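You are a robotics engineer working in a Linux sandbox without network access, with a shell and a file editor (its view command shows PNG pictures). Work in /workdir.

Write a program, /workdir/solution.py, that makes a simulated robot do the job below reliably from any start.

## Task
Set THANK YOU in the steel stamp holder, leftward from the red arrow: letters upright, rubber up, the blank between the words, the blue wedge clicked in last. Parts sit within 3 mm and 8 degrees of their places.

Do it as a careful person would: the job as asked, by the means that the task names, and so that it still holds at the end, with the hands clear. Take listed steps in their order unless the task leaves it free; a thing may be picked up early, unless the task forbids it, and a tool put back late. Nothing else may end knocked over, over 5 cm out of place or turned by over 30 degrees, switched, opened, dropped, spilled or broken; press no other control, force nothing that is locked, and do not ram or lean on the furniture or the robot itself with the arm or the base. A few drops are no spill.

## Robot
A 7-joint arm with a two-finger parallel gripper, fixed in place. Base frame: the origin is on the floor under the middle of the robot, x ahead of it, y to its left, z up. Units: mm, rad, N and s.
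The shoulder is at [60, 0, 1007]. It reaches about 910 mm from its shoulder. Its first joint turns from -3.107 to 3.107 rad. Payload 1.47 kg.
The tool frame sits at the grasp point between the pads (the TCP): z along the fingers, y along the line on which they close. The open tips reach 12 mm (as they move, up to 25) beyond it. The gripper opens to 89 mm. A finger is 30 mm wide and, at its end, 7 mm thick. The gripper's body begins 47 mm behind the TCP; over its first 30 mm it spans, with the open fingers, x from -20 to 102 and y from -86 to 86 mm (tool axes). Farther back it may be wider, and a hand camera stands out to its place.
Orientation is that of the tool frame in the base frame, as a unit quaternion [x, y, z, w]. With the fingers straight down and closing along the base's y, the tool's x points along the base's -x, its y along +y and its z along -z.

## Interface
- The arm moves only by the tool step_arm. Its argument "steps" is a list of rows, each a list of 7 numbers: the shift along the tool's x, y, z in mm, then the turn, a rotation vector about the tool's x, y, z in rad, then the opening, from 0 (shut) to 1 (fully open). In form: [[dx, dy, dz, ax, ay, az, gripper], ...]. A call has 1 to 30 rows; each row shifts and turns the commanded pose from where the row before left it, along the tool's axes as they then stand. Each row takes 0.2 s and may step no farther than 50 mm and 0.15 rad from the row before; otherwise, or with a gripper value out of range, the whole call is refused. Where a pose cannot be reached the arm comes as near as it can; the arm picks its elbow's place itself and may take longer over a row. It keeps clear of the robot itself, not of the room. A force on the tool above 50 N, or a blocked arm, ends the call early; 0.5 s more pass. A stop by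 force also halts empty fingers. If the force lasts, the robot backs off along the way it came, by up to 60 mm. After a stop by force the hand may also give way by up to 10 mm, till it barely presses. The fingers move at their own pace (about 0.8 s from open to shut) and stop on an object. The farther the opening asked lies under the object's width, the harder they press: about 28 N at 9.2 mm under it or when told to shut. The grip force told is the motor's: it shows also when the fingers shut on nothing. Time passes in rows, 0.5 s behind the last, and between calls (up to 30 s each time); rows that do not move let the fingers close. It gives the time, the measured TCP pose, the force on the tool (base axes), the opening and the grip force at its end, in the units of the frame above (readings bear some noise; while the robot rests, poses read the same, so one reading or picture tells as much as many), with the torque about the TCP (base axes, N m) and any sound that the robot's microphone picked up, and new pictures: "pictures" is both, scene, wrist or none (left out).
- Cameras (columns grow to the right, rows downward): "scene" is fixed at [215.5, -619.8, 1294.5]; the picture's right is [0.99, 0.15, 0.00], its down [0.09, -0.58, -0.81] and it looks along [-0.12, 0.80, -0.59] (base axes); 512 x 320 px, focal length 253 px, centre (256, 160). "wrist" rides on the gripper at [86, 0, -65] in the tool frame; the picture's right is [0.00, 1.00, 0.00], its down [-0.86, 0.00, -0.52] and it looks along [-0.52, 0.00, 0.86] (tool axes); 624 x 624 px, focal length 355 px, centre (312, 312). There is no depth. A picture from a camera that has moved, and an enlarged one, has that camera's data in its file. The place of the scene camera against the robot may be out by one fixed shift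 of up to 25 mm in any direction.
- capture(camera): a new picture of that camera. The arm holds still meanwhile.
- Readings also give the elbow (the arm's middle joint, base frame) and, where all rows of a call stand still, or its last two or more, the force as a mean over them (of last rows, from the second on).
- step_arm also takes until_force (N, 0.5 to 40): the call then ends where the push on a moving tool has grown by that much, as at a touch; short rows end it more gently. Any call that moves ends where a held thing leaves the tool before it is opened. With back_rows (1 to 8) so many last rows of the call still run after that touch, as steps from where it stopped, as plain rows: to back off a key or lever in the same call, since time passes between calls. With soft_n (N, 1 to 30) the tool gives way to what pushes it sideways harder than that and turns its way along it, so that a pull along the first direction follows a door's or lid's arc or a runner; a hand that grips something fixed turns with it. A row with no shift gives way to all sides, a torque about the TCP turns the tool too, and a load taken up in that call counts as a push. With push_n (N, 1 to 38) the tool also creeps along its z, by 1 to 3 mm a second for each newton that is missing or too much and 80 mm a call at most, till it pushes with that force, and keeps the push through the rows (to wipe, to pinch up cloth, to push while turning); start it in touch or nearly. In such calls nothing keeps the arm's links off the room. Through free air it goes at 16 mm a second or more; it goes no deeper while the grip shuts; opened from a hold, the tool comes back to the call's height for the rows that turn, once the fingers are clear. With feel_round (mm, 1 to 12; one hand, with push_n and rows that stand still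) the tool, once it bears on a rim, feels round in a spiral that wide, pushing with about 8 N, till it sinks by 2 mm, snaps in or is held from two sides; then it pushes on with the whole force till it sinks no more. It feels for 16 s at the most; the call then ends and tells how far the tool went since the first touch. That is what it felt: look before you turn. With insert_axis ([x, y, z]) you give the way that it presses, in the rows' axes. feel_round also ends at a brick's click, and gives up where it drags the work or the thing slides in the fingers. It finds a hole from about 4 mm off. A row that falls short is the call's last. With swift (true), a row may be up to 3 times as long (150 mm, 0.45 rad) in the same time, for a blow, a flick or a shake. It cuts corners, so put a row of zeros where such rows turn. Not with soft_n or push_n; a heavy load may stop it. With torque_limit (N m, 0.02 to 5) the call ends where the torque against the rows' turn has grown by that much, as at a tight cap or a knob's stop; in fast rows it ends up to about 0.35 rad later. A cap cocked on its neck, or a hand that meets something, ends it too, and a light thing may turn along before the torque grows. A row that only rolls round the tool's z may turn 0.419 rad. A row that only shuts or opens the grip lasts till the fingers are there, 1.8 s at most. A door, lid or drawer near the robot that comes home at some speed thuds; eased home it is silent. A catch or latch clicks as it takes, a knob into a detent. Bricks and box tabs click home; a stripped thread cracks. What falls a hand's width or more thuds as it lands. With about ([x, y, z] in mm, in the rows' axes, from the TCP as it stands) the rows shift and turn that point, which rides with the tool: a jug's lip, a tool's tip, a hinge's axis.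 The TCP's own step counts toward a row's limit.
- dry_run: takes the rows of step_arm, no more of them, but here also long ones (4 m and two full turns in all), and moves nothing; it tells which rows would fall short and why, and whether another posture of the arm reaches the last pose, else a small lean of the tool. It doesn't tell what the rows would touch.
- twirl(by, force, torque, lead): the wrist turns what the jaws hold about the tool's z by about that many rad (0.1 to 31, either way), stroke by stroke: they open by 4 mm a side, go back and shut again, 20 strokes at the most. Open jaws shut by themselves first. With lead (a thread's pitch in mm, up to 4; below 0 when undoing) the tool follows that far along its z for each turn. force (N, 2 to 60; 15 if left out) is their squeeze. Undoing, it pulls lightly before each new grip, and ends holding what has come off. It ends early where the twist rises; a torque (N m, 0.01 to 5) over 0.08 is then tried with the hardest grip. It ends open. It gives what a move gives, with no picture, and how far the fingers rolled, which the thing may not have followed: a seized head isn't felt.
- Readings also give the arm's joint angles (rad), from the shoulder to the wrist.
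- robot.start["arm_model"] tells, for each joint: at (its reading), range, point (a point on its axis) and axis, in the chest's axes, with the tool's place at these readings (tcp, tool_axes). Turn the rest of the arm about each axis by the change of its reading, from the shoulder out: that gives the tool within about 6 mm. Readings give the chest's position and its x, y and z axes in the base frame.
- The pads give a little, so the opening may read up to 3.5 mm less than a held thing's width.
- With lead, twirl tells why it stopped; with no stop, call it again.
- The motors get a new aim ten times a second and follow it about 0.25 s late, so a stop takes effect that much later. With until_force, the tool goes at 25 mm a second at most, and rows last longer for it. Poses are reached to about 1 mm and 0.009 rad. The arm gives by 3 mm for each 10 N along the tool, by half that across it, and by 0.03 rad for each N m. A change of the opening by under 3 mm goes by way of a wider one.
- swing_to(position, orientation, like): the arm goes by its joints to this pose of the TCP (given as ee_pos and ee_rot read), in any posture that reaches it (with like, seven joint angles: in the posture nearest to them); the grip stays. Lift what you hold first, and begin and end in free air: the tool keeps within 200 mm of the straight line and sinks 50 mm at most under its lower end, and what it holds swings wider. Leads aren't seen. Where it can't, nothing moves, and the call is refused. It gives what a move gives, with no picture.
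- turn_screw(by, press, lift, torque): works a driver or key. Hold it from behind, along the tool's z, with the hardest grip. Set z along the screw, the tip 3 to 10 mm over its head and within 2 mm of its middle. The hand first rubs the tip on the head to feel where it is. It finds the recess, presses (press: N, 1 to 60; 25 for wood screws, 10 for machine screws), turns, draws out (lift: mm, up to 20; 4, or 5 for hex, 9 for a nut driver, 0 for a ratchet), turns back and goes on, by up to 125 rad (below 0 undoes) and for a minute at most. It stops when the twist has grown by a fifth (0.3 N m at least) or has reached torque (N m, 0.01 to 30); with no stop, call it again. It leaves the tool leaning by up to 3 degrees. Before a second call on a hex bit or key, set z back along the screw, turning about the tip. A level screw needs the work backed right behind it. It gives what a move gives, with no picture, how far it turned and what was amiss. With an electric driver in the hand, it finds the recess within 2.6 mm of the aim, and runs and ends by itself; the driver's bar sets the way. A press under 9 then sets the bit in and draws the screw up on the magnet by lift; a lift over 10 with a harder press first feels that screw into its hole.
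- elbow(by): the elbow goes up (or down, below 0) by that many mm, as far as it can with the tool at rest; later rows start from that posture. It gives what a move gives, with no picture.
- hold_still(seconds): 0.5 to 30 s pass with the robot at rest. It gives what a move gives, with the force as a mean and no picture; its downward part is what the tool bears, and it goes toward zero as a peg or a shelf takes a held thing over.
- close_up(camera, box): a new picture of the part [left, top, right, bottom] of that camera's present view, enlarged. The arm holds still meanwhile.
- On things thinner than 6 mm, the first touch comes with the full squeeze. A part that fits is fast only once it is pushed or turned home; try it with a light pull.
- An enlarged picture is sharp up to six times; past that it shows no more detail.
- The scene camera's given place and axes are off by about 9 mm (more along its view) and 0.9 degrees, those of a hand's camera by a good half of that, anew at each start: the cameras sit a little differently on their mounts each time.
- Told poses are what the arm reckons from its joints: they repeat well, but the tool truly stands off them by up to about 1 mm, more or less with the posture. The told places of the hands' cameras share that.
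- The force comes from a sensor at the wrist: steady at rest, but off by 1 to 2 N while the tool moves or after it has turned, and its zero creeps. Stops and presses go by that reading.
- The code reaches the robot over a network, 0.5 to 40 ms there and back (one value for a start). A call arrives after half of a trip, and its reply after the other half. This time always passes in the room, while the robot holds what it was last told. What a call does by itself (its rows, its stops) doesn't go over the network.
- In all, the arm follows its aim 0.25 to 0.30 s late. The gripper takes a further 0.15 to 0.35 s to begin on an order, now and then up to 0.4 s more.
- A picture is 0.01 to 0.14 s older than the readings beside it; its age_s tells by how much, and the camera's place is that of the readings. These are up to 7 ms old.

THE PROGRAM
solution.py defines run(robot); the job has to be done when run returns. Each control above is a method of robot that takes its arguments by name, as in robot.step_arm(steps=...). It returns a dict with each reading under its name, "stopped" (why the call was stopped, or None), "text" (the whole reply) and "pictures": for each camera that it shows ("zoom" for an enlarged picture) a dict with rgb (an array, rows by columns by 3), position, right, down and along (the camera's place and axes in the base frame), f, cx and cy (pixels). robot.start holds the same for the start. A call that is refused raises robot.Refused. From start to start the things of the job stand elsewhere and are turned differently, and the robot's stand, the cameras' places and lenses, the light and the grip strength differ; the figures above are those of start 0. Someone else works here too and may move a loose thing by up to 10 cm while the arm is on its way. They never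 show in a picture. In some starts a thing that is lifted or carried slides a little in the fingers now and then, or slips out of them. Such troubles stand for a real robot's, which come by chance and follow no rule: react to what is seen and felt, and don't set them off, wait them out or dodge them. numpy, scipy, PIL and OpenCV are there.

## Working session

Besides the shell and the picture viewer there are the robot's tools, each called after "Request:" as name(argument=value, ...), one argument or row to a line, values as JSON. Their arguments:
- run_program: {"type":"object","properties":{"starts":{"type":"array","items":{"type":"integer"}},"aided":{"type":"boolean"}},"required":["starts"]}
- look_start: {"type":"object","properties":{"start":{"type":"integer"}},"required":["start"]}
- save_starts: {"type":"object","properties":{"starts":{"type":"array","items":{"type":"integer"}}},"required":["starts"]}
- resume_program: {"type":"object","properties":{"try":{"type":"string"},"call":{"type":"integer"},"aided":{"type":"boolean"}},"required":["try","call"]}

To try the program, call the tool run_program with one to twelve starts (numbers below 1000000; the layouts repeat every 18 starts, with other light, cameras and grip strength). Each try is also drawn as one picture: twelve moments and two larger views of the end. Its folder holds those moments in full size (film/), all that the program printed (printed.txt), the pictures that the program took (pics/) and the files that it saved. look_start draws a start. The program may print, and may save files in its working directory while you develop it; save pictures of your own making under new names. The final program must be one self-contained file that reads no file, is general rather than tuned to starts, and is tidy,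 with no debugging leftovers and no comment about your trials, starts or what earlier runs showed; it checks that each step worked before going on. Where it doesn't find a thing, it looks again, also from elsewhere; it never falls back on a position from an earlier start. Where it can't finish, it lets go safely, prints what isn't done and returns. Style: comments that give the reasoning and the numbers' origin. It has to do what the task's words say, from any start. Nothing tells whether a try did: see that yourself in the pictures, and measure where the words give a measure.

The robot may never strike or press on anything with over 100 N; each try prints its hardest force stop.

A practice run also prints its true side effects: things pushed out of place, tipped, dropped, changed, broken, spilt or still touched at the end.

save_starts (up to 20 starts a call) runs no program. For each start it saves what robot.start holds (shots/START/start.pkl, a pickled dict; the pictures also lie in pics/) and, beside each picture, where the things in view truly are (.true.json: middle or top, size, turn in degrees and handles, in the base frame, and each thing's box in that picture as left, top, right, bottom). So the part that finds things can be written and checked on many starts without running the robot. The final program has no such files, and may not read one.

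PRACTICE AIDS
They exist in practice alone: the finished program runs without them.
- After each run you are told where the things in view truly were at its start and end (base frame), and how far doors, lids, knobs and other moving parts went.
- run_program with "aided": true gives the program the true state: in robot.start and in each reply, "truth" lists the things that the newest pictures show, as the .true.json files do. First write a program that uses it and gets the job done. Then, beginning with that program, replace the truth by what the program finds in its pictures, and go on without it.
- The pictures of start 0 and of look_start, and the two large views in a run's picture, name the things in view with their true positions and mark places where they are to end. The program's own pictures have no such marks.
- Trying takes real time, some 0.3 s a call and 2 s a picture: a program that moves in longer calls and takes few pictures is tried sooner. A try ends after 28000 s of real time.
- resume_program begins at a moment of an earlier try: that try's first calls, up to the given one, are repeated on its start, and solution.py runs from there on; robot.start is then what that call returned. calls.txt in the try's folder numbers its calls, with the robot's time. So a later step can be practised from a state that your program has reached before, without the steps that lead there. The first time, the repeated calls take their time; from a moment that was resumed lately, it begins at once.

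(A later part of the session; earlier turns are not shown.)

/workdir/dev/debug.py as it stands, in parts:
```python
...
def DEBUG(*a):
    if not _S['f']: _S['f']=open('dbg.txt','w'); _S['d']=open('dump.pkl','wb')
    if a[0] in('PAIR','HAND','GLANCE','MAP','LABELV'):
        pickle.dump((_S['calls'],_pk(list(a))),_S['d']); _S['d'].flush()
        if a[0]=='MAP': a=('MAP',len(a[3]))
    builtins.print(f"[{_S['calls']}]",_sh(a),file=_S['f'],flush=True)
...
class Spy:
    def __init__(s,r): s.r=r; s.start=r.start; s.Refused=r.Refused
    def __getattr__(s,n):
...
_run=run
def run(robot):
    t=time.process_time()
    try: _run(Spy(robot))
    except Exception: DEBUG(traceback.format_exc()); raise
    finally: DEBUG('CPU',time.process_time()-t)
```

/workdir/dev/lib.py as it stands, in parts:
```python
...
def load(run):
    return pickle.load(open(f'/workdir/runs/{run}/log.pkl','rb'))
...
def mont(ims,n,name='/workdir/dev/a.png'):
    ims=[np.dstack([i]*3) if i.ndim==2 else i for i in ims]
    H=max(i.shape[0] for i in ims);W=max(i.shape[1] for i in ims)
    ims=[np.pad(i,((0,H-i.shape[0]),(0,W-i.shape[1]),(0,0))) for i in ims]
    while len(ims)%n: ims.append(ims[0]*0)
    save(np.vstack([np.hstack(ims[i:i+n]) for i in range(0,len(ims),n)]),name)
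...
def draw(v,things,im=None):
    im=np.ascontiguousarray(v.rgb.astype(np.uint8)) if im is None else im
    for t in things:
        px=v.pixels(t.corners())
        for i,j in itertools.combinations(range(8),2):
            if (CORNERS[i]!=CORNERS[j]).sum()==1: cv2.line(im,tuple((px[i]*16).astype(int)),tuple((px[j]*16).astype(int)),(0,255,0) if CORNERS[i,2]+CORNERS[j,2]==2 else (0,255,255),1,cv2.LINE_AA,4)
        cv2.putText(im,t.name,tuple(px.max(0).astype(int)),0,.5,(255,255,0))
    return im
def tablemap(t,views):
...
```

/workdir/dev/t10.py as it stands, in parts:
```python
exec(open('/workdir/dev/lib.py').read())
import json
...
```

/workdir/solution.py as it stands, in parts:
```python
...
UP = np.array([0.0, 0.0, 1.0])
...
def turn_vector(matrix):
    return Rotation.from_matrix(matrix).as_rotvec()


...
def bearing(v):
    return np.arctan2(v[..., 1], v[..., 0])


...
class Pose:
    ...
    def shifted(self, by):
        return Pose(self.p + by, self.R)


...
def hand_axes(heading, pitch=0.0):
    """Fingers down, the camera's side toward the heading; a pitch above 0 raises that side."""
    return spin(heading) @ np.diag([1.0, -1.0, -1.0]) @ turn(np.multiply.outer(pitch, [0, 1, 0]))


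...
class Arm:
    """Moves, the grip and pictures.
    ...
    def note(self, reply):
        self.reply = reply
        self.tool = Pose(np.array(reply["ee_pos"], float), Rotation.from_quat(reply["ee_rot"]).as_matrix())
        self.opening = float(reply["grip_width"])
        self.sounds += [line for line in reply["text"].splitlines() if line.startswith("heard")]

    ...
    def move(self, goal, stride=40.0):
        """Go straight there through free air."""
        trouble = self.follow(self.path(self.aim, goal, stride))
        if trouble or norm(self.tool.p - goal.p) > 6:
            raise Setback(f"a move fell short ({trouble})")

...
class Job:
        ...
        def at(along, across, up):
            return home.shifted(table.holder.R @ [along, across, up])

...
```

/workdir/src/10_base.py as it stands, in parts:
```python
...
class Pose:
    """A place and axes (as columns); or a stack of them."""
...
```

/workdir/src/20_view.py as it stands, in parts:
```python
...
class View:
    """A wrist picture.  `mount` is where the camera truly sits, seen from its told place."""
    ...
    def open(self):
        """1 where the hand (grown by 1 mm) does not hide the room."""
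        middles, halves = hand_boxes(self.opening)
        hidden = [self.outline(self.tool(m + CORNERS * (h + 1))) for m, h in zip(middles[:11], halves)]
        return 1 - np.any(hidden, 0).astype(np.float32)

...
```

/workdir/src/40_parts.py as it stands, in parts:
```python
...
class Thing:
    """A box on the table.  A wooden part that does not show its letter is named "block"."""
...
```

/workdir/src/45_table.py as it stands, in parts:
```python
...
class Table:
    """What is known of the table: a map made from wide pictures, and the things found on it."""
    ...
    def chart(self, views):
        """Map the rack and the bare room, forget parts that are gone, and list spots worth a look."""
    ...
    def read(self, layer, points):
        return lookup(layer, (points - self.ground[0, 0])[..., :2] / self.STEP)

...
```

Request:
run_program(
  starts=[6],
  aided=true,
)

```text
start 6: the program ran to its end; ended at 806 s after 592 calls; force stops 0; side effects: none; picture: runs/012_start6/film.png
truly, at the start (base frame, mm): letter t block middle [468.0, 251.0, 777.0], turned -119.0 degrees; letter h block middle [472.0, 197.0, 777.0], turned -57.0 degrees; letter a block middle [498.0, 300.0, 777.0], turned -165.0 degrees; letter n block middle [803.0, 93.0, 777.0], turned -38.0 degrees; letter k block middle [776.0, 58.0, 777.0], turned -132.0 degrees; blank stamp block middle [581.0, 85.0, 776.0], turned 48.0 degrees; letter y block middle [658.0, 13.0, 777.0], turned 36.0 degrees; letter o block middle [407.0, 331.0, 777.0], turned 150.0 degrees; letter u block middle [693.0, -16.0, 777.0], turned 12.0 degrees; blue wedge middle [816.0, 128.0, 767.0], turned 35.0 degrees; letter f block middle [546.0, 215.0, 785.0], turned -45.0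 degrees; letter e block middle [658.0, 191.0, 785.0], turned -45.0 degrees; letter stamp rack middle [658.0, 191.0, 767.0], turned -45.0 degrees; letter l block middle [667.0, 269.0, 785.0], turned -45.0 degrees; steel stamp holder middle [488.0, 417.0, 769.0], turned -45.0 degrees
truly, at the end (base frame, mm): letter t block middle [548.0, 364.0, 783.0], turned -45.0 degrees; letter h block middle [535.0, 378.0, 783.0], turned 135.0 degrees; letter a block middle [520.0, 392.0, 783.0], turned -44.0 degrees; letter n block middle [803.0, 93.0, 777.0], turned -38.0 degrees; letter k block middle [776.0, 58.0, 777.0], turned -132.0 degrees; blank stamp block middle [581.0, 85.0, 776.0], turned 48.0 degrees; letter y block middle [658.0, 13.0, 777.0], turned 36.0 degrees; letter o block middle [407.0, 331.0, 777.0], turned 150.0 degrees; letter u block middle [693.0, -16.0, 777.0], turned 12.0 degrees; blue wedge middle [816.0, 128.0, 767.0], turned 35.0 degrees; letter e block middle [658.0, 191.0, 785.0], turned -45.0 degrees; letter stamp rack middle [658.0, 191.0, 767.0], turned -45.0 degrees; letter l block middle [667.0, 269.0, 785.0], turned -45.0 degrees; printed box card middle [823.0, 300.0, 762.0], turned -63.0 degrees; pale paper offcut middle [879.0, 297.0, 760.0], its own corners [[866.0, 310.0, 760.0], [882.0, 282.0, 760.0], [892.0, 287.0, 760.0], [877.0, 309.0, 760.0]], 100% lying open; kraft paper offcut middle [884.0, 304.0, 760.0], its own corners [[867.0, 312.0, 760.0], [887.0, 286.0, 760.0], [903.0, 296.0, 760.0], [880.0, 323.0, 760.0]], 100% lying open
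truly, parts that move: inner tile bottom flap turns from 180 (shut) to 0 (open) degrees: 12.1 at the start, 12.1 to 12.1 on the way, 12.1 at the end; inner tile left flap turns from 180 (shut) to 0 (open) degrees: 16.1 at the start, 16.1 to 16.1 on the way, 16.1 at the end; outer tile bottom flap turns from 180 (shut) to 0 (open) degrees: 10.1 at the start, 10.1 to 10.1 on the way, 10.1 at the end; inner tile right flap turns from 180 (shut) to 0 (open) degrees: 28.1 at the start, 28.1 to 28.1 on the way, 28.1 at the end
Looking again: A is not where it was.
Looking again: N is not where it was.
Looking again: N is not where it was.
Looking again: N is not where it was.
Looking again: N is not where it was.
Looking again: N is not where it was.
Looking again: N is not where it was.
Looking again: N is not where it was.
Looking again: N is not where it was.
Looking again: N is not where it was.
Looking again: N is not where it was.
Looking again: N is not where it was.
Looking again: N is not where it was.
Looking again: N is not where it was.
Looking again: N is not where it was.
Not finished: too many steps failed.  Not set: N, K, blank, Y, O, U, wedge.
```

```bash
cd /workdir; grep -v -E '\] (letter|   true)' runs/012_start6/dbg.txt | head -90 | cut -c1-210; cat >> dev/lib.py <<'EOF'
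def unpk(x):
    if isinstance(x,list): return [unpk(y) for y in x]
    if isinstance(x,tuple) and x and isinstance(x[0],str):
        if x[0]=='Pose': return Pose(x[1],x[2])
        if x[0]=='Thing': return Thing(x[1],unpk(x[2]))
        if x[0]=='View': return View(dict(x[1],rgb=cv2.imdecode(x[1]['rgb'],1)),unpk(x[2]),x[3],unpk(x[4]),x[5])
        if x[0]=='Table':
            t=Table(unpk(x[1])); t.rack=unpk(x[2]); t.parts=unpk(x[3]); return t
    return x
def dump(run,kinds=None,calls=None):
    f=open(f'/workdir/runs/{run}/dump.pkl','rb')
    while True:
        try: c,a=pickle.load(f)
        except EOFError: return
        if (kinds is None or a[0] in kinds) and (calls is None or c in calls): yield c,unpk(a)
EOF
cat > dev/show.py <<'EOF'
exec(open('/workdir/dev/lib.py').read())
run,kinds,size,n=sys.argv[1],sys.argv[2].split(','),int(sys.argv[3]),int(sys.argv[4]); calls=set()
for a in sys.argv[5:]:
    calls|=set(range(*map(int,a.split('-')))) if '-' in a else {int(a)}
ims=[]
for c,a in dump(run,kinds,calls or None):
    if a[0]=='PAIR': new=[draw(v,a[3]) for v in a[1]]
    elif a[0]=='MAP':
        t=a[1]; P=t.parts; t.chart(a[2]); t.spots=a[3]; t.parts=P; new=[np.ascontiguousarray(tablemap(t,a[2]))]
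    else: new=[draw(a[1],[a[2]] if isinstance(a[2],Thing) else [])]
    for im in new:
        cv2.putText(im,f'{a[0]} {c}',(5,25),0,.8,(255,255,0),2); ims.append(cv2.resize(im,(size,size),interpolation=cv2.INTER_AREA))
mont(ims,n)
EOF
python3 dev/show.py 012_start6 GLANCE,HAND 400 4 0-270
```

```text
[18] CAL 7 [-1.09  6.36 14.13] [5.33 1.09 2.54] [487.9  417.18 767.2 ] 0.38
[29] rack [657.94 189.09   2.35] 2.4179025
[29] MAP 73
[33] wedge [815.79 128.35 758.2 ] 2.18 1.51 1.19 0.63 2.19 [-0.99 -0.11 -0.04] [ 0.91  0.74 -2.39] [0.95 0.77] [0.94 0.77]
[33] PAIR   [798.79 101.35 758.2 ] K[776.1  57.7 775.2]y-133u1.00 N[802.9  92.7 775.2]y141u1.00 wedge[816.8 127.9 765.2]y138u0.00 
[37] blank [649.12 -49.98 758.2 ] 0.72 0.53 0.35 0.28 0.86 [-0.98 -0.2   0.08] [ 1.71  1.07 -2.95] [0.78 0.13] [-0.05  0.23]
[37] PAIR   [680.12  -5.98 758.2 ] U[693.5 -16.2 775.2]y11u1.00 Y[658.5  12.8 775.2]y35u1.00 
[41] PAIR   [662.79 239.35 758.2 ] E[657.7 191.1 783.2]y-45u1.00 L[668.1 268.9 783.2]y-45u1.00 
[45] PAIR   [773.45  54.69 758.2 ] K[776.5  57.2 775.2]y-133u1.00 N[803.4  92.3 775.2]y-39u1.00 
[49] blank [580.45  83.69 758.2 ] 1.62 1.15 0.95 0.95 1.53 [ 0.02 -0.01  1.  ] [-0.09 -0.16  0.39] [0.85 0.64] [0.87 0.68]
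[49] print 0.97351253
[49] blank [567.45  29.69 758.2 ] 0.01 -0.12 -0.33 -2.34 0.75 [-0.39 -0.36  0.85] [-12.61  -5.52 -12.76] [-0.29  0.07] [0.74 0.08]
[49] blank [526.45  66.69 758.2 ] 0.69 0.23 -0.05 -0.08 0.96 [-0.15  0.97 -0.19] [-2.82  4.25 17.61] [0.04 0.31] [0.5  0.36]
[49] PAIR   [581.45  84.69 758.2 ] blank[581.3  84.8 774.2]y47u1.00 
[53] wedge [809.12 250.35 758.2 ] 1.37 1.24 -0.09 -0.89 1.84 [-0.98 -0.06  0.17] [  3.89   0.04 -12.57] [0.51 0.6 ] [0.67 0.47]
[53] blank [837.12 290.35 758.2 ] 1.57 1.50 1.29 1.23 1.69 [-0.6   0.79 -0.11] [-0.68  1.74 -1.01] [0.94 0.51] [0.52 0.46]
[53] blank [850.12 279.35 758.2 ] 1.64 1.60 1.44 1.39 1.92 [-0.96  0.26 -0.01] [ 4.54  1.26 -8.  ] [0.83 0.54] [0.5  0.58]
[53] ends 2.7324157 -0.32749373
[53] blank [811.12 286.35 758.2 ] 1.24 1.17 0.81 0.34 1.53 [-0.48  0.87  0.11] [-1.08  3.91  2.77] [0.61 0.52] [0.43 0.57]
[53] blank [840.12 317.35 758.2 ] 1.45 1.44 0.81 0.05 1.75 [-0.98 -0.08 -0.19] [ 1.8   1.82 -8.35] [0.94 0.29] [0.37 0.3 ]
[53] PAIR   [850.12 271.35 758.2 ] wedge[814.5 253.3 752.6]y92u0.17 block[863.9 279.2 759.2]y-148u-0.01 
[57] blank [423.45 171.69 758.2 ] 0.54 0.35 -0.00 -0.01 0.70 [ 0.17  0.99 -0.03] [-0.08 -0.23  4.85] [0.19 0.2 ] [0.38 0.19]
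[57] blank [444.45 149.69 758.2 ] 0.58 0.49 0.34 0.22 0.83 [-0.93  0.35  0.1 ] [ 3.81 -7.25  8.24] [0.31 0.1 ] [0.41 0.08]
[57] PAIR   [469.45 200.69 758.2 ] T[469.3 251.  775.2]y-120u1.00 H[472.8 196.4 775.2]y-57u1.00 
[61] PAIR   [657.45 188.69 758.2 ] E[658.3 190.4 783.2]y-45u1.00 
[65] PAIR   [547.45 218.69 758.2 ] F[546.4 214.7 783.2]y-45u1.00 
[69] PAIR   [499.45 300.69 758.2 ] A[498.  299.5 775.2]y-165u1.00 
[73] PAIR   [335.45 274.69 758.2 ]  
[77] PAIR   [407.45 332.69 758.2 ] O[408.1 330.5 775.2]y-30u1.00 
[81] PAIR   [469.33 250.96 758.2 ] A[498.9 299.4 775.2]y-165u1.00 T[468.9 250.6 775.2]y-120u1.00 H[472.3 196.1 775.2]y123u1.00 
[81] MOVE T True 22.00 34.00 0.00 [-9.   0.  25.2] [548.56 364.01 781.2 ]
[84] GLANCE  T[467.9 250.7 775.2]y-120u1.00 [-0.45 -0.89 -0.  ] [ 0.    0.   -0.16] 0.44 33.90
[91] LABEL [-0.15  0.19  0.  ] -45.41
[92] HAND  T[539.1 333.2 846.1]y-46u1.00 [-2.34 -0.21  1.51] [-0.    1.13 -0.  ] 1.79 1.79 1.79 0.60
[92] ROOM [5.94]
[96] ENTER 0 [-4.   -0.82  8.85] 0.20 0.00 -0.10 
[98] ENTER 0.60 [-3.95  1.38 10.55] -0.10 0.00 0.50 
[100] ENTER -0.60 [-4.71 -0.54 -1.35] 0.00 0.00 0.50 
[102] SLIDE [ 1.58 -0.56 -0.25] -0.90 0.80 0.10
[109] PAIR   [535.93 377.05 758.2 ] T[548.3 364.6 781.2]y-45u1.00 
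[109] ROW T [-0.02  0.11  0.  ]
[113] blank [446.32 147.06 758.2 ] 0.43 0.35 0.34 0.10 0.67 [-0.87  0.42  0.25] [ -5.06 -12.02  -7.35] [0.36 0.06] [0.17 0.11]
[113] blank [430.32 164.06 758.2 ] 0.31 0.26 0.12 -0.03 0.56 [0.17 0.94 0.29] [-0.51  0.87  0.64] [0.14 0.16] [0.18 0.15]
[113] blank [422.32 175.06 758.2 ] 0.44 -0.16 -0.44 -0.60 0.57 [0.17 0.99 0.  ] [-0.5   0.29  3.19] [0.14 0.17] [0.21 0.14]
[113] PAIR   [472.32 196.06 758.2 ] H[472.8 195.9 775.2]y123u1.00 
[113] MOVE H True 22.00 34.00 0.00 [ 9.  -0.  25.2] [535.63 377.31 781.2 ]
[116] GLANCE  H[472.3 196.  775.2]y122u1.00 [ 0.35 -0.37 -0.  ] [ 0.    0.   -0.41] 0.39 34.30
[123] LABEL [ 0.25 -1.31  0.  ] -45.38
[124] HAND  H[458.4 413.2 844.6]y-45u1.00 [-1.23  0.47  2.45] [ 0.   1.5 -0. ] 1.79 1.80 1.80 0.55
[124] ROOM [0.12]
[128] ENTER 0 [-4.95  0.25 -2.33] 0.20 -0.10 0.70 
[130] SLIDE [-2.33  0.2  -0.63] -0.40 1.20 -0.20
[137] PAIR   [534.87 376.2  758.2 ] H[535.9 377.2 781.2]y135u1.00 T[549.1 363.9 781.2]y-46u1.00 
[137] ROW H [-0.97 -0.03  0.  ] T [-0.23 -0.12  0.  ]
[141] PAIR   [498.91 299.4  758.2 ] A[498.3 299.5 775.2]y-165u1.00 
[141] MOVE A True 22.00 34.00 0.00 [-9.   0.  25.2] [523.93 389.35 781.2 ]
[144] GLANCE  A[497.2 299.6 775.2]y-166u1.00 [-0.96 -0.44  0.  ] [ 0.    0.   -0.36] 0.45 33.90
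[151] LABEL [-0.85 -0.5   0.  ] -45.42
[152] HAND  A[541.6 330.4 843.3]y-45u1.00 [-4.54 -0.34  4.61] [-0.    4.22  0.  ] 1.85 1.88 1.88 0.65
[152] ROOM [7.58]
[156] ENTER 0 [-5.24 -0.16 -3.61] -0.50 -0.50 0.70 
[158] SLIDE [-0.01 -0.26 -1.71] -0.30 -0.30 -0.10
[165] PAIR   [535.48 376.64 758.2 ] H[535.2 377.2 781.2]y135u1.00 T[548.4 363.8 781.2]y-46u1.00 A[520.6 391.8 781.2]y-45u1.00 
[165] ROW H [-1.    0.05  0.  ] T [-0.26 -0.01  0.  ] A [-3.68 -0.06  0.  ]
[169] PAIR   [520.62 391.81 758.2 ] H[535.2 377.4 781.2]y-45u1.00 T[548.4 364.1 781.2]y-46u1.00 A[520.6 392.  781.2]y-45u1.00 
[169] MOVE A True 22.00 34.00 0.00 [ 9.   0.  25.2] [523.24 389.24 781.2 ]
[172] GLANCE  A[520.  391.8 781.2]y-45u1.00 [-0.31  0.63 -0.  ] [ 0.    0.   -0.53] 0.04 34.30
[172] PRINT Looking again: A is not where it was.
[184] rack [657.36 191.22   2.35] 2.4399288
[184] MAP 132
[188] wedge [774.79 318.02 758.2 ] 1.80 1.04 0.80 0.32 1.94 [-0.91  0.41 -0.08] [ 1.59  4.1  -9.93] [0.75 0.62] [0.72 0.58]
[188] blank [797.79 324.02 758.2 ] 1.53 1.52 1.31 1.09 1.78 [-0.55  0.83  0.08] [4.46 0.95 0.14] [0.75 0.37] [0.85 0.47]
[188] ends 4.395091 -3.6854677
[188] blank [839.79 285.02 758.2 ] 1.73 1.70 0.94 0.74 1.95 [-0.93  0.25 -0.28] [11.81 -5.11 -6.87] [0.67 0.52] [0.95 0.55]
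[188] ends 4.229695 2.5820146
[188] blank [810.79 283.02 758.2 ] 1.28 1.07 0.77 -0.04 1.50 [0.41 0.47 0.78] [ 2.81  4.67 -0.1 ] [0.53 0.68] [0.29 0.7 ]
[188] blank [837.79 321.02 758.2 ] 1.42 1.39 1.27 0.75 1.61 [-0.2   0.96 -0.21] [-0.97 -4.12 -4.29] [0.44 0.53] [0.81 0.52]
[188] blank [830.79 340.02 758.2 ] 0.95 0.91 0.60 0.41 1.33 [-0.81  0.47  0.35] [  3.9  -25.22   5.11] [0.22 0.58] [0.28 0.59]
[188] PAIR   [794.79 318.02 758.2 ] wedge[780.1 320.5 755.3]y-143u-0.08 block[805.9 326.4 767.3]y25u0.08 block[860.2 280.9 762.3]y-110u-0.28 
[192] wedge [813.45 125.69 758.2 ] 2.05 1.56 1.19 0.27 1.98 [-1.   -0.01 -0.  ] [-1.39 -0.56  6.99] [0.75 0.54] [0.81 0.47]
[192] PAIR   [811.45 128.69 758.2 ] N[802.6  90.1 775.2]y141u1.00 wedge[816.6 125.2 765.2]y139u0.00 
[196] blank [410.45 159.69 758.2 ] 0.56 0.38 0.21 -0.69 0.73 [-0.09  0.67  0.74] [ 1.14  2.66 19.06] [0.63 0.14] [-0.03  0.05]
[196] blank [433.45 135.69 758.2 ] 0.41 0.40 0.37 0.07 0.54 [-0.91  0.32  0.28] [-2.67  4.79 -0.04] [0.37 0.1 ] [0.08 0.25]
[196] PAIR   [451.45 172.69 758.2 ]  
[200] PAIR   [519.33 392.47 758.2 ] H[535.2 377.2 781.2]y135u1.00 T[548.3 363.8 781.2]y-46u1.00 A[520.5 391.8 781.2]y-44u1.00 
[204] wedge [816.6  126.13 758.2 ] 2.14 1.49 1.20 0.69 2.10 [-1.   -0.04 -0.06] [ 0.85 -0.33 -0.86] [0.92 0.72] [0.94 0.7 ]
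[204] PAIR   [802.6   90.13 758.2 ] K[776.5  56.8 775.2]y-133u1.00 N[803.5  91.8 775.2]y-39u1.00 wedge[817.4 126.9 765.2]y138u0.00 
[204] MOVE N True 22.00 28.00 14.00 [ 7.8   0.   31.13] [509.29 402.46 781.2 ]
[207] GLANCE  N[802.9  91.9 775.2]y-39u1.00 [-0.51  0.26 -0.13] [ 0.    0.   -0.32] 0.24 28.30
[207] PRINT Looking again: N is not where it was.
```

View /workdir/dev/a.png

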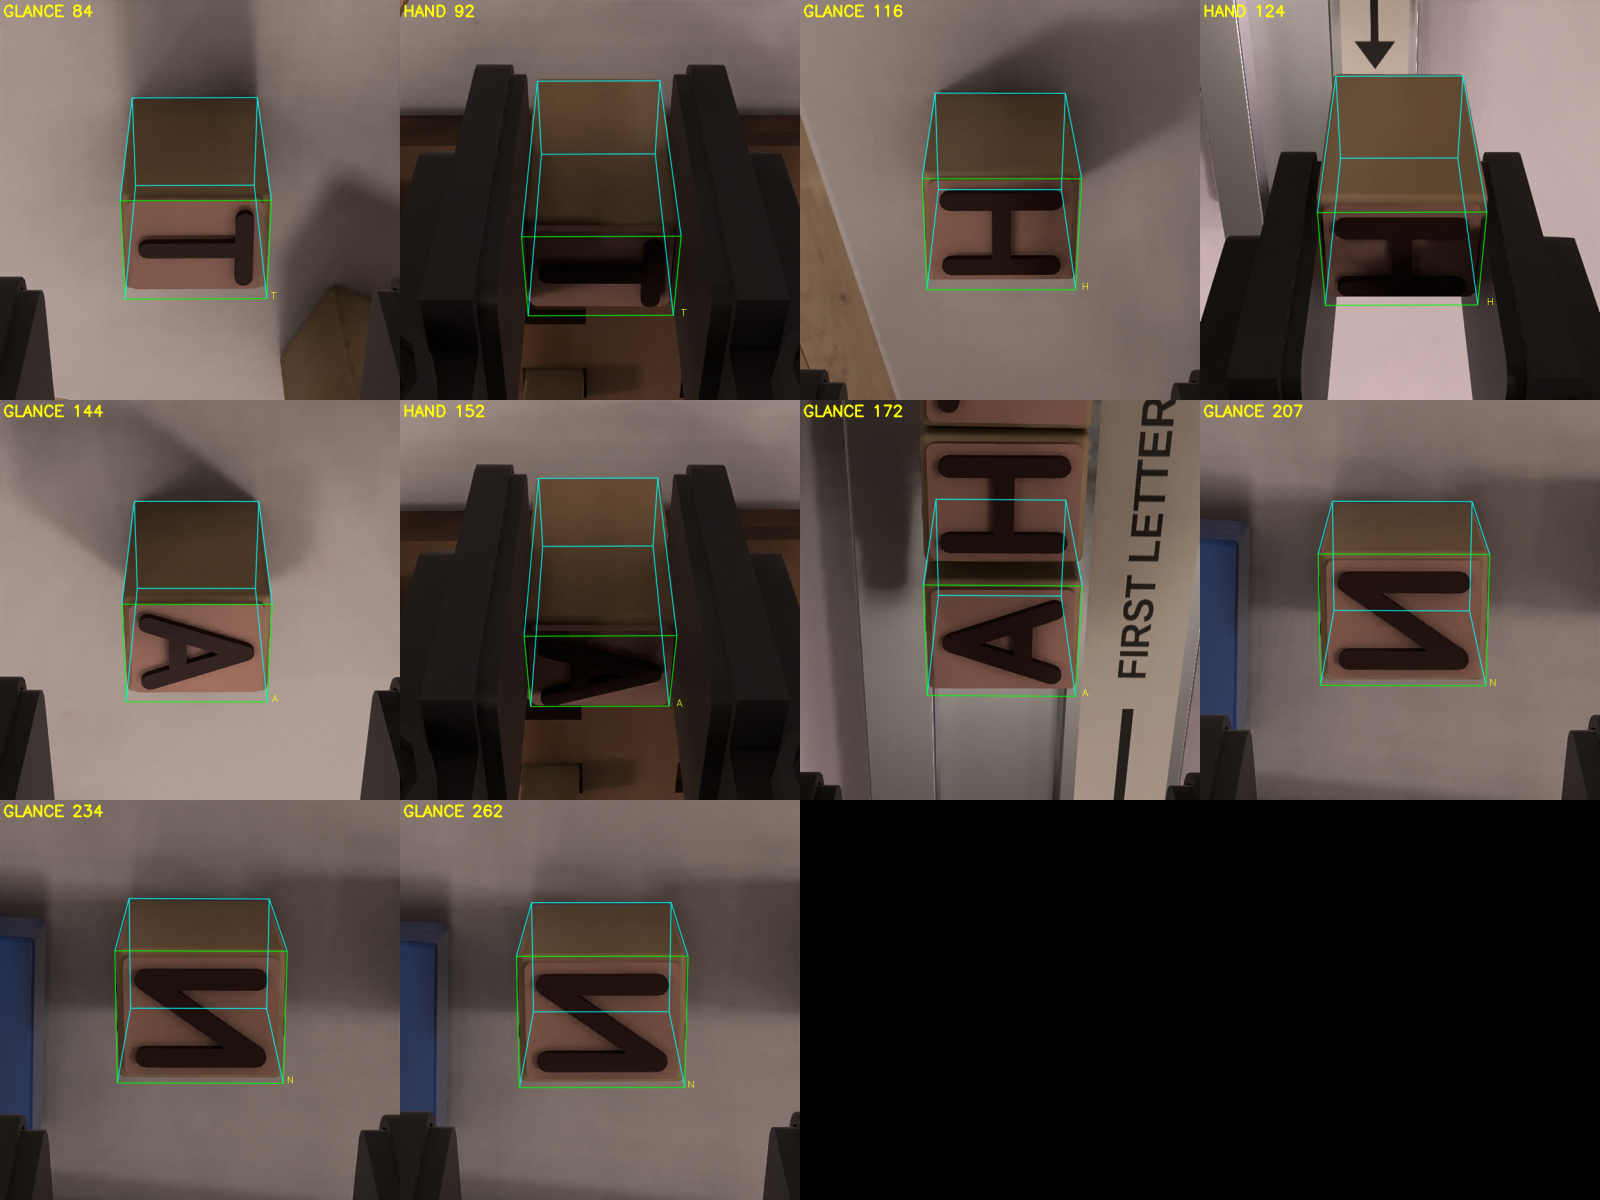

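```bash
cd /workdir && python3 dev/show.py 012_start6 MAP,PAIR 620 3 29 184 53 188
```

```text
     rack [657.99 189.27   2.35] 2.4200306
     rack [657.2  191.4    2.35] 2.4388762
```

View /workdir/dev/a.png

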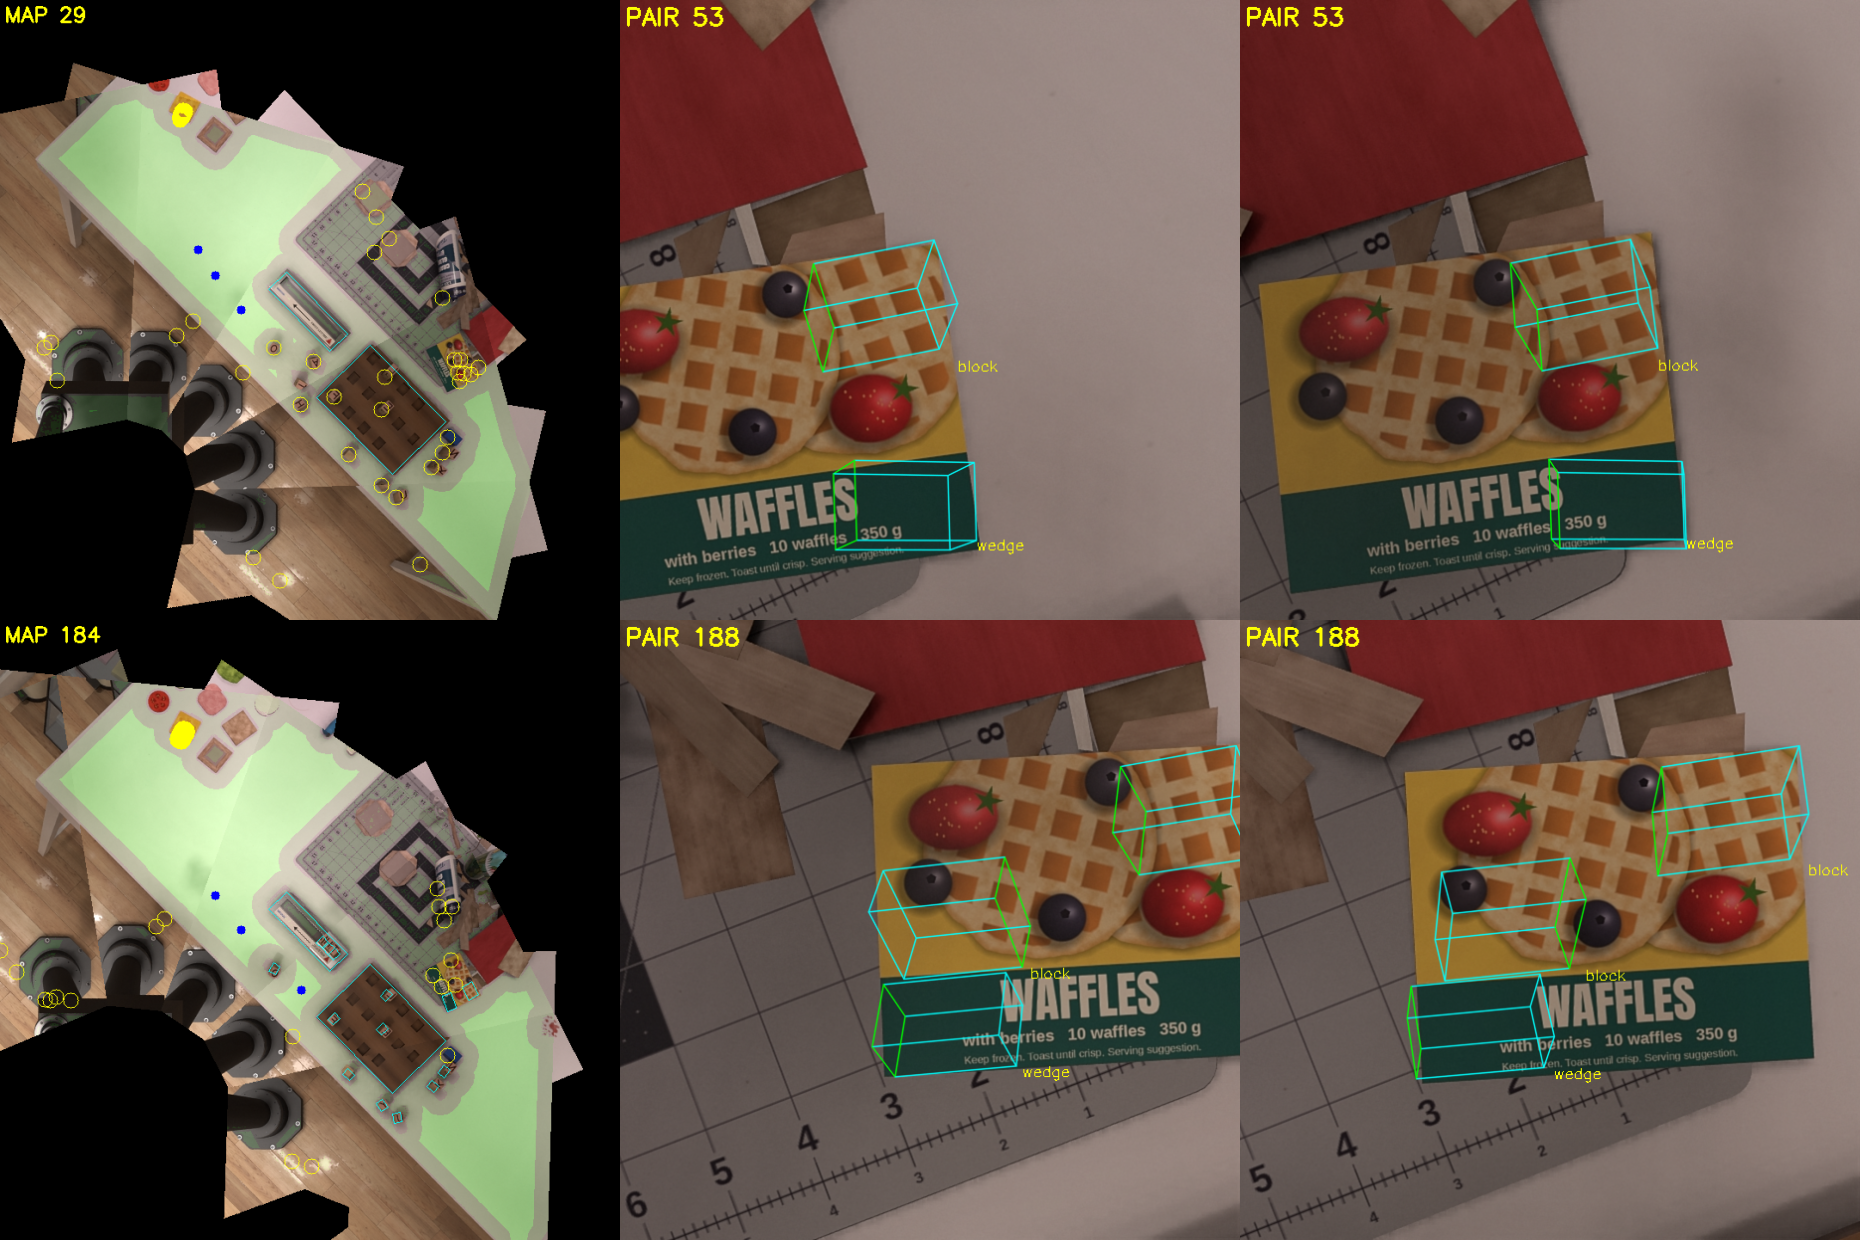

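```bash
cd /workdir && sed -n 90,103p runs/012_start6/calls.txt | cut -c1-200; python3 - <<'EOF'
exec(open('/workdir/dev/lib.py').read())
c,a=next(dump('012_start6',['PAIR'],{81})); h=a[4].holder
open('dev/exp.py','w').write(f'''
def run(robot):
    arm=Arm(robot); arm.grip=0.0
    H=Pose(np.array({h.p.tolist()}),np.array({h.R.tolist()}))
    home=Pose(H([80.4-9-40,0.19-.21,6+17+25.2]),hand_axes(bearing(H.R[:,0])+np.pi))
'''+'''    def at(a,b,c): return home.shifted(H.R@[a,b,c])
    def rep(t): DEBUG(t,(arm.tool.p-home.p)@H.R,1000*turn_vector(home.R.T@arm.tool.R),arm.reply['wrist_force'],arm.reply['stopped'])
    arm.move(at(0,0,46),20); rep('start')
    def raw(rows,**k): arm.note(robot.step_arm(steps=[[*r,0,0,0,0] for r in rows],pictures='none',**k))
    for i in range(8): raw([[0,0,1.5]]*2); rep('down3')
    for i in range(2): raw([[0,0,0]]*2); rep('still')
    for i in range(6): raw([[0,.3,-2]]*1); rep('up2 side.3')
    for i in range(6): raw([[0,-.3,2]]*1); rep('down2 side-.3')
    for i in range(3): raw([[0,0,-10]]*2+[[0,0,4]]*5); rep('updown')
    raw([[0,0,-10]]*2); rep('up')
    for i in range(5): raw([[0,0,.8]]*5,until_force=4); rep('feel4')
    arm.aim=arm.tool
    for off in (1.0,-1.6):
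        arm.move(at(0,off,40),10); arm.move(at(0,off,15),3); rep('over')
        raw([[0,0,0]]*3,push_n=6,feel_round=2); rep('round'); DEBUG(arm.reply['text'][:900])
        robot.capture(camera='wrist'); arm.aim=arm.tool; arm.move(arm.aim.shifted(20*UP),3)
''')
EOF
cat src/*.py dev/exp.py dev/debug.py > solution.py
```

```text
90 108.0 s step_arm
91 108.0 s close_up
92 108.0 s close_up
93 109.2 s step_arm
94 111.8 s step_arm
95 112.8 s step_arm
96 115.8 s step_arm
97 117.1 s step_arm
98 120.1 s step_arm
99 121.2 s step_arm
100 127.2 s step_arm
101 127.9 s step_arm
102 131.9 s step_arm
103 133.2 s step_arm
```

Request:
resume_program(
  try="012_start6",
  call=90,
  aided=true,
)

```text
start 6: the program crashed; ended at 108 s after 0 calls; force stops 0; side effects: type t is still touched; picture: runs/013_start6/film.png
truly, at the start (base frame, mm): letter t block middle [468.0, 251.0, 777.0], turned -119.0 degrees; letter h block middle [472.0, 197.0, 777.0], turned -57.0 degrees; letter a block middle [498.0, 300.0, 777.0], turned -165.0 degrees; letter n block middle [803.0, 93.0, 777.0], turned -38.0 degrees; letter k block middle [776.0, 58.0, 777.0], turned -132.0 degrees; blank stamp block middle [581.0, 85.0, 776.0], turned 48.0 degrees; letter y block middle [658.0, 13.0, 777.0], turned 36.0 degrees; letter o block middle [407.0, 331.0, 777.0], turned 150.0 degrees; letter u block middle [693.0, -16.0, 777.0], turned 12.0 degrees; blue wedge middle [816.0, 128.0, 767.0], turned 35.0 degrees; letter f block middle [546.0, 215.0, 785.0], turned -45.0 degrees; letter e block middle [658.0, 191.0, 785.0], turned -45.0 degrees; letter stamp rack middle [658.0, 191.0, 767.0], turned -45.0 degrees; letter l block middle [667.0, 269.0, 785.0], turned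 -45.0 degrees; steel stamp holder middle [488.0, 417.0, 769.0], turned -45.0 degrees
truly, at the end (base frame, mm): letter t block middle [537.0, 335.0, 850.0], turned -46.0 degrees; letter h block middle [472.0, 197.0, 777.0], turned -57.0 degrees; letter a block middle [498.0, 300.0, 777.0], turned -165.0 degrees; letter n block middle [803.0, 93.0, 777.0], turned -38.0 degrees; letter k block middle [776.0, 58.0, 777.0], turned -132.0 degrees; blank stamp block middle [581.0, 85.0, 776.0], turned 48.0 degrees; letter y block middle [658.0, 13.0, 777.0], turned 36.0 degrees; letter o block middle [407.0, 331.0, 777.0], turned 150.0 degrees; letter u block middle [693.0, -16.0, 777.0], turned 12.0 degrees; blue wedge middle [816.0, 128.0, 767.0], turned 35.0 degrees; steel stamp holder middle [488.0, 417.0, 769.0], turned -45.0 degrees; letter f block middle [546.0, 215.0, 785.0], turned -45.0 degrees; letter e block middle [658.0, 191.0, 785.0], turned -45.0 degrees; letter stamp rack middle [658.0, 191.0, 767.0], turned -45.0 degrees; inner tile bottom flap middle [667.0, 538.0, 763.0], turned to 12.1 degrees (shut 180.0, open 0.0); inner tile right flap middle [717.0, 539.0, 765.0], turned to 28.1 degrees (shut 180.0, open 0.0)
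truly, parts that move: inner tile bottom flap turns from 180 (shut) to 0 (open) degrees: 12.1 at the start, 12.1 to 12.1 on the way, 12.1 at the end; inner tile left flap turns from 180 (shut) to 0 (open) degrees: 16.1 at the start, 16.1 to 16.1 on the way, 16.1 at the end; outer tile bottom flap turns from 180 (shut) to 0 (open) degrees: 10.1 at the start, 10.1 to 10.1 on the way, 10.1 at the end; inner tile right flap turns from 180 (shut) to 0 (open) degrees: 28.1 at the start, 28.1 to 28.1 on the way, 28.1 at the end
Traceback (most recent call last):
  File "solution.py", line 1563, in run
    try: _run(Spy(robot))
         ~~~~^^^^^^^^^^^^
  File "solution.py", line 1490, in run
    arm=Arm(robot); arm.grip=0.0
  File "solution.py", line 992, in __init__
    self.first_view = self.view(robot.start["pictures"]["wrist"])
                                ~~~~~~~~~~~~~~~~~~~~~~~^^^^^^^^^
KeyError: 'wrist'
```

```bash
cd /workdir && wc -l src/*.py && sed -i "s/s.start=r.start; s.Refused/s.start=r.start if 'wrist' in r.start['pictures'] else {**r.start,'pictures':r.capture(camera='wrist')['pictures']}; s.Refused/" dev/debug.py && cat src/*.py dev/exp.py dev/debug.py > solution.py
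```

```text
  238 src/10_base.py
   98 src/20_view.py
  123 src/30_label.py
  259 src/40_parts.py
  123 src/45_table.py
  134 src/50_plan.py
  118 src/60_arm.py
  394 src/70_job.py
 1487 total
```

Request:
resume_program(
  try="012_start6",
  call=90,
  aided=true,
)

```text
start 6: the program ran to its end; ended at 178 s after 43 calls; force stops 0; side effects: type t is still touched; picture: runs/014_start6/film.png
truly, at the start (base frame, mm): letter t block middle [468.0, 251.0, 777.0], turned -119.0 degrees; letter h block middle [472.0, 197.0, 777.0], turned -57.0 degrees; letter a block middle [498.0, 300.0, 777.0], turned -165.0 degrees; letter n block middle [803.0, 93.0, 777.0], turned -38.0 degrees; letter k block middle [776.0, 58.0, 777.0], turned -132.0 degrees; blank stamp block middle [581.0, 85.0, 776.0], turned 48.0 degrees; letter y block middle [658.0, 13.0, 777.0], turned 36.0 degrees; letter o block middle [407.0, 331.0, 777.0], turned 150.0 degrees; letter u block middle [693.0, -16.0, 777.0], turned 12.0 degrees; blue wedge middle [816.0, 128.0, 767.0], turned 35.0 degrees; letter f block middle [546.0, 215.0, 785.0], turned -45.0 degrees; letter e block middle [658.0, 191.0, 785.0], turned -45.0 degrees; letter stamp rack middle [658.0, 191.0, 767.0], turned -45.0 degrees; letter l block middle [667.0, 269.0, 785.0], turned -45.0 degrees; steel stamp holder middle [488.0, 417.0, 769.0], turned -45.0 degrees
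truly, at the end (base frame, mm): letter t block middle [520.0, 387.0, 800.0], turned -46.0 degrees; letter h block middle [472.0, 197.0, 777.0], turned -57.0 degrees; letter a block middle [498.0, 300.0, 777.0], turned -165.0 degrees; blank stamp block middle [581.0, 85.0, 776.0], turned 48.0 degrees; letter y block middle [658.0, 13.0, 777.0], turned 36.0 degrees; letter o block middle [407.0, 331.0, 777.0], turned 150.0 degrees; letter u block middle [693.0, -16.0, 777.0], turned 12.0 degrees; steel stamp holder middle [487.0, 415.0, 769.0], turned -46.0 degrees; letter f block middle [546.0, 215.0, 785.0], turned -45.0 degrees; letter l block middle [667.0, 269.0, 785.0], turned -45.0 degrees; inner tile bottom flap middle [667.0, 538.0, 763.0], turned to 12.1 degrees (shut 180.0, open 0.0); letter e block middle [658.0, 191.0, 785.0], turned -45.0 degrees; bread tile middle [693.0, 563.0, 762.0], turned -46.0 degrees; inner tile left flap middle [669.0, 588.0, 763.0], turned to 16.1 degrees (shut 180.0, open 0.0); letter stamp rack middle [658.0, 191.0, 767.0], turned -45.0 degrees; inner tile right flap middle [717.0, 539.0, 765.0], turned to 28.1 degrees (shut 180.0, open 0.0)
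truly, parts that move: inner tile bottom flap turns from 180 (shut) to 0 (open) degrees: 12.1 at the start, 12.1 to 12.1 on the way, 12.1 at the end; inner tile right flap turns from 180 (shut) to 0 (open) degrees: 28.1 at the start, 28.1 to 28.1 on the way, 28.1 at the end; inner tile left flap turns from 180 (shut) to 0 (open) degrees: 16.1 at the start, 16.1 to 16.1 on the way, 16.1 at the end
```

```bash
cd /workdir && grep -v 'true letter [^ts]' runs/014_start6/dbg.txt | cut -c1-300
```

```text
[1]    true letter t block 521.00 392.00 830.00 -45.00 0
[1]    true blank stamp block 581.00 85.00 776.00 48.00 0
[1]    true blue wedge 816.00 128.00 767.00 35.00 90
[1]    true steel stamp holder 488.00 417.00 769.00 -45.00 0
[1] start [-0.11 -0.22 46.3 ] [-6.31  0.47 -3.72] 3.50 1.80 0.00 None
[2]    true letter t block 521.00 392.00 826.00 -45.00 0
[2] down3 [-0.04 -0.29 43.2 ] [-6.31  0.47 -3.72] 3.60 2.00 0.00 None
[3]    true letter t block 521.00 392.00 823.00 -45.00 0
[3] down3 [-0.11 -0.08 40.  ] [-6.31  0.47 -3.72] 3.60 1.80 0.40 None
[4]    true letter t block 521.00 391.00 821.00 -45.00 0
[4] down3 [ 0.6 -0.5 37.4] [-6.31  0.47 -3.72] 3.40 1.80 0.10 None
[5]    true letter t block 521.00 392.00 817.00 -45.00 0
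[5] down3 [ 0.17  0.07 33.9 ] [-6.31  0.47 -3.72] 3.40 1.70 0.20 None
[6]    true letter t block 521.00 392.00 814.00 -45.00 0
[6] down3 [ 0.1  -0.29 31.2 ] [-6.31  0.47 -3.72] 3.60 1.90 0.40 None
[7]    true letter t block 521.00 392.00 811.00 -45.00 0
[7] down3 [ 0.03 -0.36 28.3 ] [-6.31  0.47 -3.72] 3.50 1.90 0.30 None
[8]    true letter t block 521.00 392.00 808.00 -45.00 0
[8] down3 [-0.04  0.13 24.9 ] [-6.31  0.47 -3.72] 3.60 2.00 0.40 None
[9]    true letter t block 521.00 392.00 805.00 -45.00 0
[9] down3 [-0.32 -0.15 21.8 ] [-6.31  0.47 -3.72] 3.50 1.80 0.40 None
[10] still [-0.32 -0.01 22.  ] [-6.31  0.47 -3.72] 3.50 1.80 0.30 None
[11] still [-0.32 -0.01 22.  ] [-6.31  0.47 -3.72] 3.50 1.80 0.30 None
[12]    true letter t block 521.00 392.00 807.00 -45.00 0
[12] up2 side.3 [-0.25  0.06 24.  ] [-6.31  0.47 -3.72] 3.60 1.90 0.10 None
[13]    true letter t block 521.00 393.00 809.00 -45.00 0
[13] up2 side.3 [ 0.03  0.21 26.1 ] [-6.31  0.47 -3.72] 3.60 1.70 0.10 None
[14]    true letter t block 521.00 393.00 811.00 -45.00 0
[14] up2 side.3 [-0.18  0.28 28.2 ] [-6.31  0.47 -3.72] 3.70 1.80 -0.10 None
[15]    true letter t block 522.00 393.00 814.00 -45.00 0
[15] up2 side.3 [ 0.87  0.78 30.3 ] [-6.31  0.47 -3.72] 3.50 1.70 0.10 None
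[16]    true letter t block 522.00 393.00 816.00 -45.00 0
[16] up2 side.3 [ 0.59  1.06 32.4 ] [-6.31  0.47 -3.72] 3.50 2.00 0.20 None
[17]    true letter t block 522.00 394.00 818.00 -45.00 0
[17] up2 side.3 [-0.05  2.11 34.4 ] [-6.31  0.47 -3.72] 3.40 2.00 0.00 None
[18]    true letter t block 522.00 393.00 815.00 -45.00 0
[18] down2 side-.3 [ 0.73  1.06 32.3 ] [-6.31  0.47 -3.72] 3.60 1.90 0.10 None
[19]    true letter t block 521.00 393.00 813.00 -45.00 0
[19] down2 side-.3 [-0.33  0.56 29.7 ] [-6.31  0.47 -3.72] 3.70 1.70 0.40 None
[20]    true letter t block 521.00 393.00 811.00 -45.00 0
[20] down2 side-.3 [-0.26  0.49 28.2 ] [-6.31  0.47 -3.72] 3.90 1.70 0.20 None
[21]    true letter t block 521.00 392.00 809.00 -45.00 0
[21] down2 side-.3 [ 0.39 -0.15 26.  ] [-6.31  0.47 -3.72] 3.70 1.70 0.20 None
[22]    true letter t block 521.00 392.00 807.00 -45.00 0
[22] down2 side-.3 [ 0.6  -0.36 24.  ] [-6.31  0.47 -3.72] 3.70 1.90 0.00 None
[23]    true letter t block 521.00 392.00 806.00 -45.00 0
[23] down2 side-.3 [ 0.53 -0.57 22.6 ] [-6.31  0.47 -3.72] 3.60 1.90 0.30 None
[24]    true letter t block 521.00 392.00 805.00 -45.00 0
[24] updown [ 0.03 -0.08 21.8 ] [-6.31  0.47 -3.72] 3.70 1.70 0.40 None
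[25]    true letter t block 521.00 392.00 806.00 -45.00 0
[25] updown [ 0.1  -0.29 22.3 ] [-6.31  0.47 -3.72] 3.60 1.60 0.30 None
[26]    true letter t block 521.00 392.00 805.00 -45.00 0
[26] updown [ 0.24 -0.29 21.9 ] [-4.46 -0.3  -3.72] 3.60 1.70 0.40 None
[27]    true letter t block 521.00 392.00 826.00 -45.00 0
[27] up [ 0.6 -0.5 43. ] [-6.31  0.47 -3.72] 3.70 1.80 0.10 None
[28]    true letter t block 521.00 392.00 821.00 -45.00 0
[28] feel4 [ 0.39 -0.43 37.9 ] [-6.31  0.47 -3.72] 0.00 0.00 0.00 None
[29]    true letter t block 521.00 392.00 818.00 -45.00 0
[29] feel4 [ 0.46 -0.22 34.4 ] [-6.31  0.47 -3.72] 0.00 0.00 0.00 None
[30]    true letter t block 521.00 392.00 814.00 -45.00 0
[30] feel4 [ 0.53 -0.71 30.5 ] [-6.31  0.47 -3.72] 0.10 0.00 0.00 None
[31]    true letter t block 521.00 392.00 809.00 -45.00 0
[31] feel4 [ 0.46 -0.36 25.5 ] [-6.31  0.47 -3.72] 0.10 -0.20 -0.20 None
[32]    true letter t block 521.00 392.00 806.00 -45.00 0
[32] feel4 [ 0.6  -0.36 22.5 ] [-6.31  0.47 -3.72] -0.10 0.10 -0.30 None
[33]    true letter t block 521.00 393.00 823.00 -45.00 1
[34]    true letter t block 521.00 393.00 798.00 -46.00 1
[34] over [-0.69  1.33 14.9 ] [ 6.31 -0.47  4.43] -0.20 0.10 -0.20 None
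[35] STOP step_arm stopped in row 3: it sank and bears again, or is held from two sides; the commanded pose is now the measured one
[35]    true letter t block 522.00 390.00 783.00 -45.00 0
[35]    true steel stamp holder 487.00 417.00 769.00 -45.00 0
[35] round [ 2.09 -0.98 -0.4 ] [-2.31 -5.53 -1.87] -0.20 0.20 0.00 stopped in row 3: it sank and bears again, or is held from two sides; the commanded pose is now the measured one
[35] time: 152.0
ee_pos: [514.9, 396.7, 806.0]
ee_rot: [0.385, 0.923, 0.0, 0.003]
wrist_force: [-0.2, 0.2, 0.0]
mean force: [-0.65, -0.34, 4.32]
ft_torque: [-0.03, -0.04, 0.01]
grip_width: 22.0
grip_force: 24.0
joint angles: [0.527, 0.642, 0.232, 1.637, -0.185, 0.881, -1.518]
elbow: [241.1, 118.9, 1211.1]
joints allow a turn about the tool's z of: [5.236, -1.92]
the tool went since the first touch: [-0.2, -4.0, -12.3]
chest position: [0.1, 0.1, 1006.9]
chest axes: [[1.0, 0.0, 0.0], [0.0, 1.0, 0.0], [0.0, 0.0, 1.0]]
stopped in row 3: it sank and bears again, or is held from two sides; the commanded pose is now the measured one
[36]    true letter stamp rack 658.00 191.00 767.00 -45.00 0
[37]    true letter t block 521.00 390.00 803.00 -45.00 0
[38]    true letter t block 519.00 391.00 824.00 -45.00 0
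[39]    true letter t block 519.00 391.00 799.00 -45.00 0
[39] over [-0.17 -1.56 15.  ] [ 3.39  2.92 -1.87] -0.20 0.00 -0.30 None
[40]    true letter t block 521.00 390.00 783.00 -46.00 0
[40]    true steel stamp holder 488.00 417.00 769.00 -45.00 0
[40] round [ 2.02 -1.48 -1.6 ] [-5.53  2.31  4.43] 1.30 3.70 3.10 None
[40] time: 175.8
ee_pos: [514.5, 396.4, 804.8]
ee_rot: [0.388, 0.922, 0.003, 0.0]
wrist_force: [1.3, 3.7, 3.1]
mean force: [-0.85, -0.49, 5.21]
ft_torque: [0.02, -0.11, 0.07]
grip_width: 22.0
grip_force: 24.2
joint angles: [0.503, 0.644, 0.258, 1.642, -0.199, 0.874, -1.503]
elbow: [243.0, 116.0, 1211.0]
joints allow a turn about the tool's z of: [5.236, -1.92]
the tool went since the first touch: [0.9, -1.7, -1.2]
chest position: [0.1, 0.1, 1006.9]
chest axes: [[1.0, 0.0, 0.0], [0.0, 1.0, 0.0], [0.0, 0.0, 1.0]]
[42]    true letter t block 520.00 387.00 800.00 -46.00 0
[42]    true steel stamp holder 487.00 415.00 769.00 -46.00 0
[42] CPU 0.19
```

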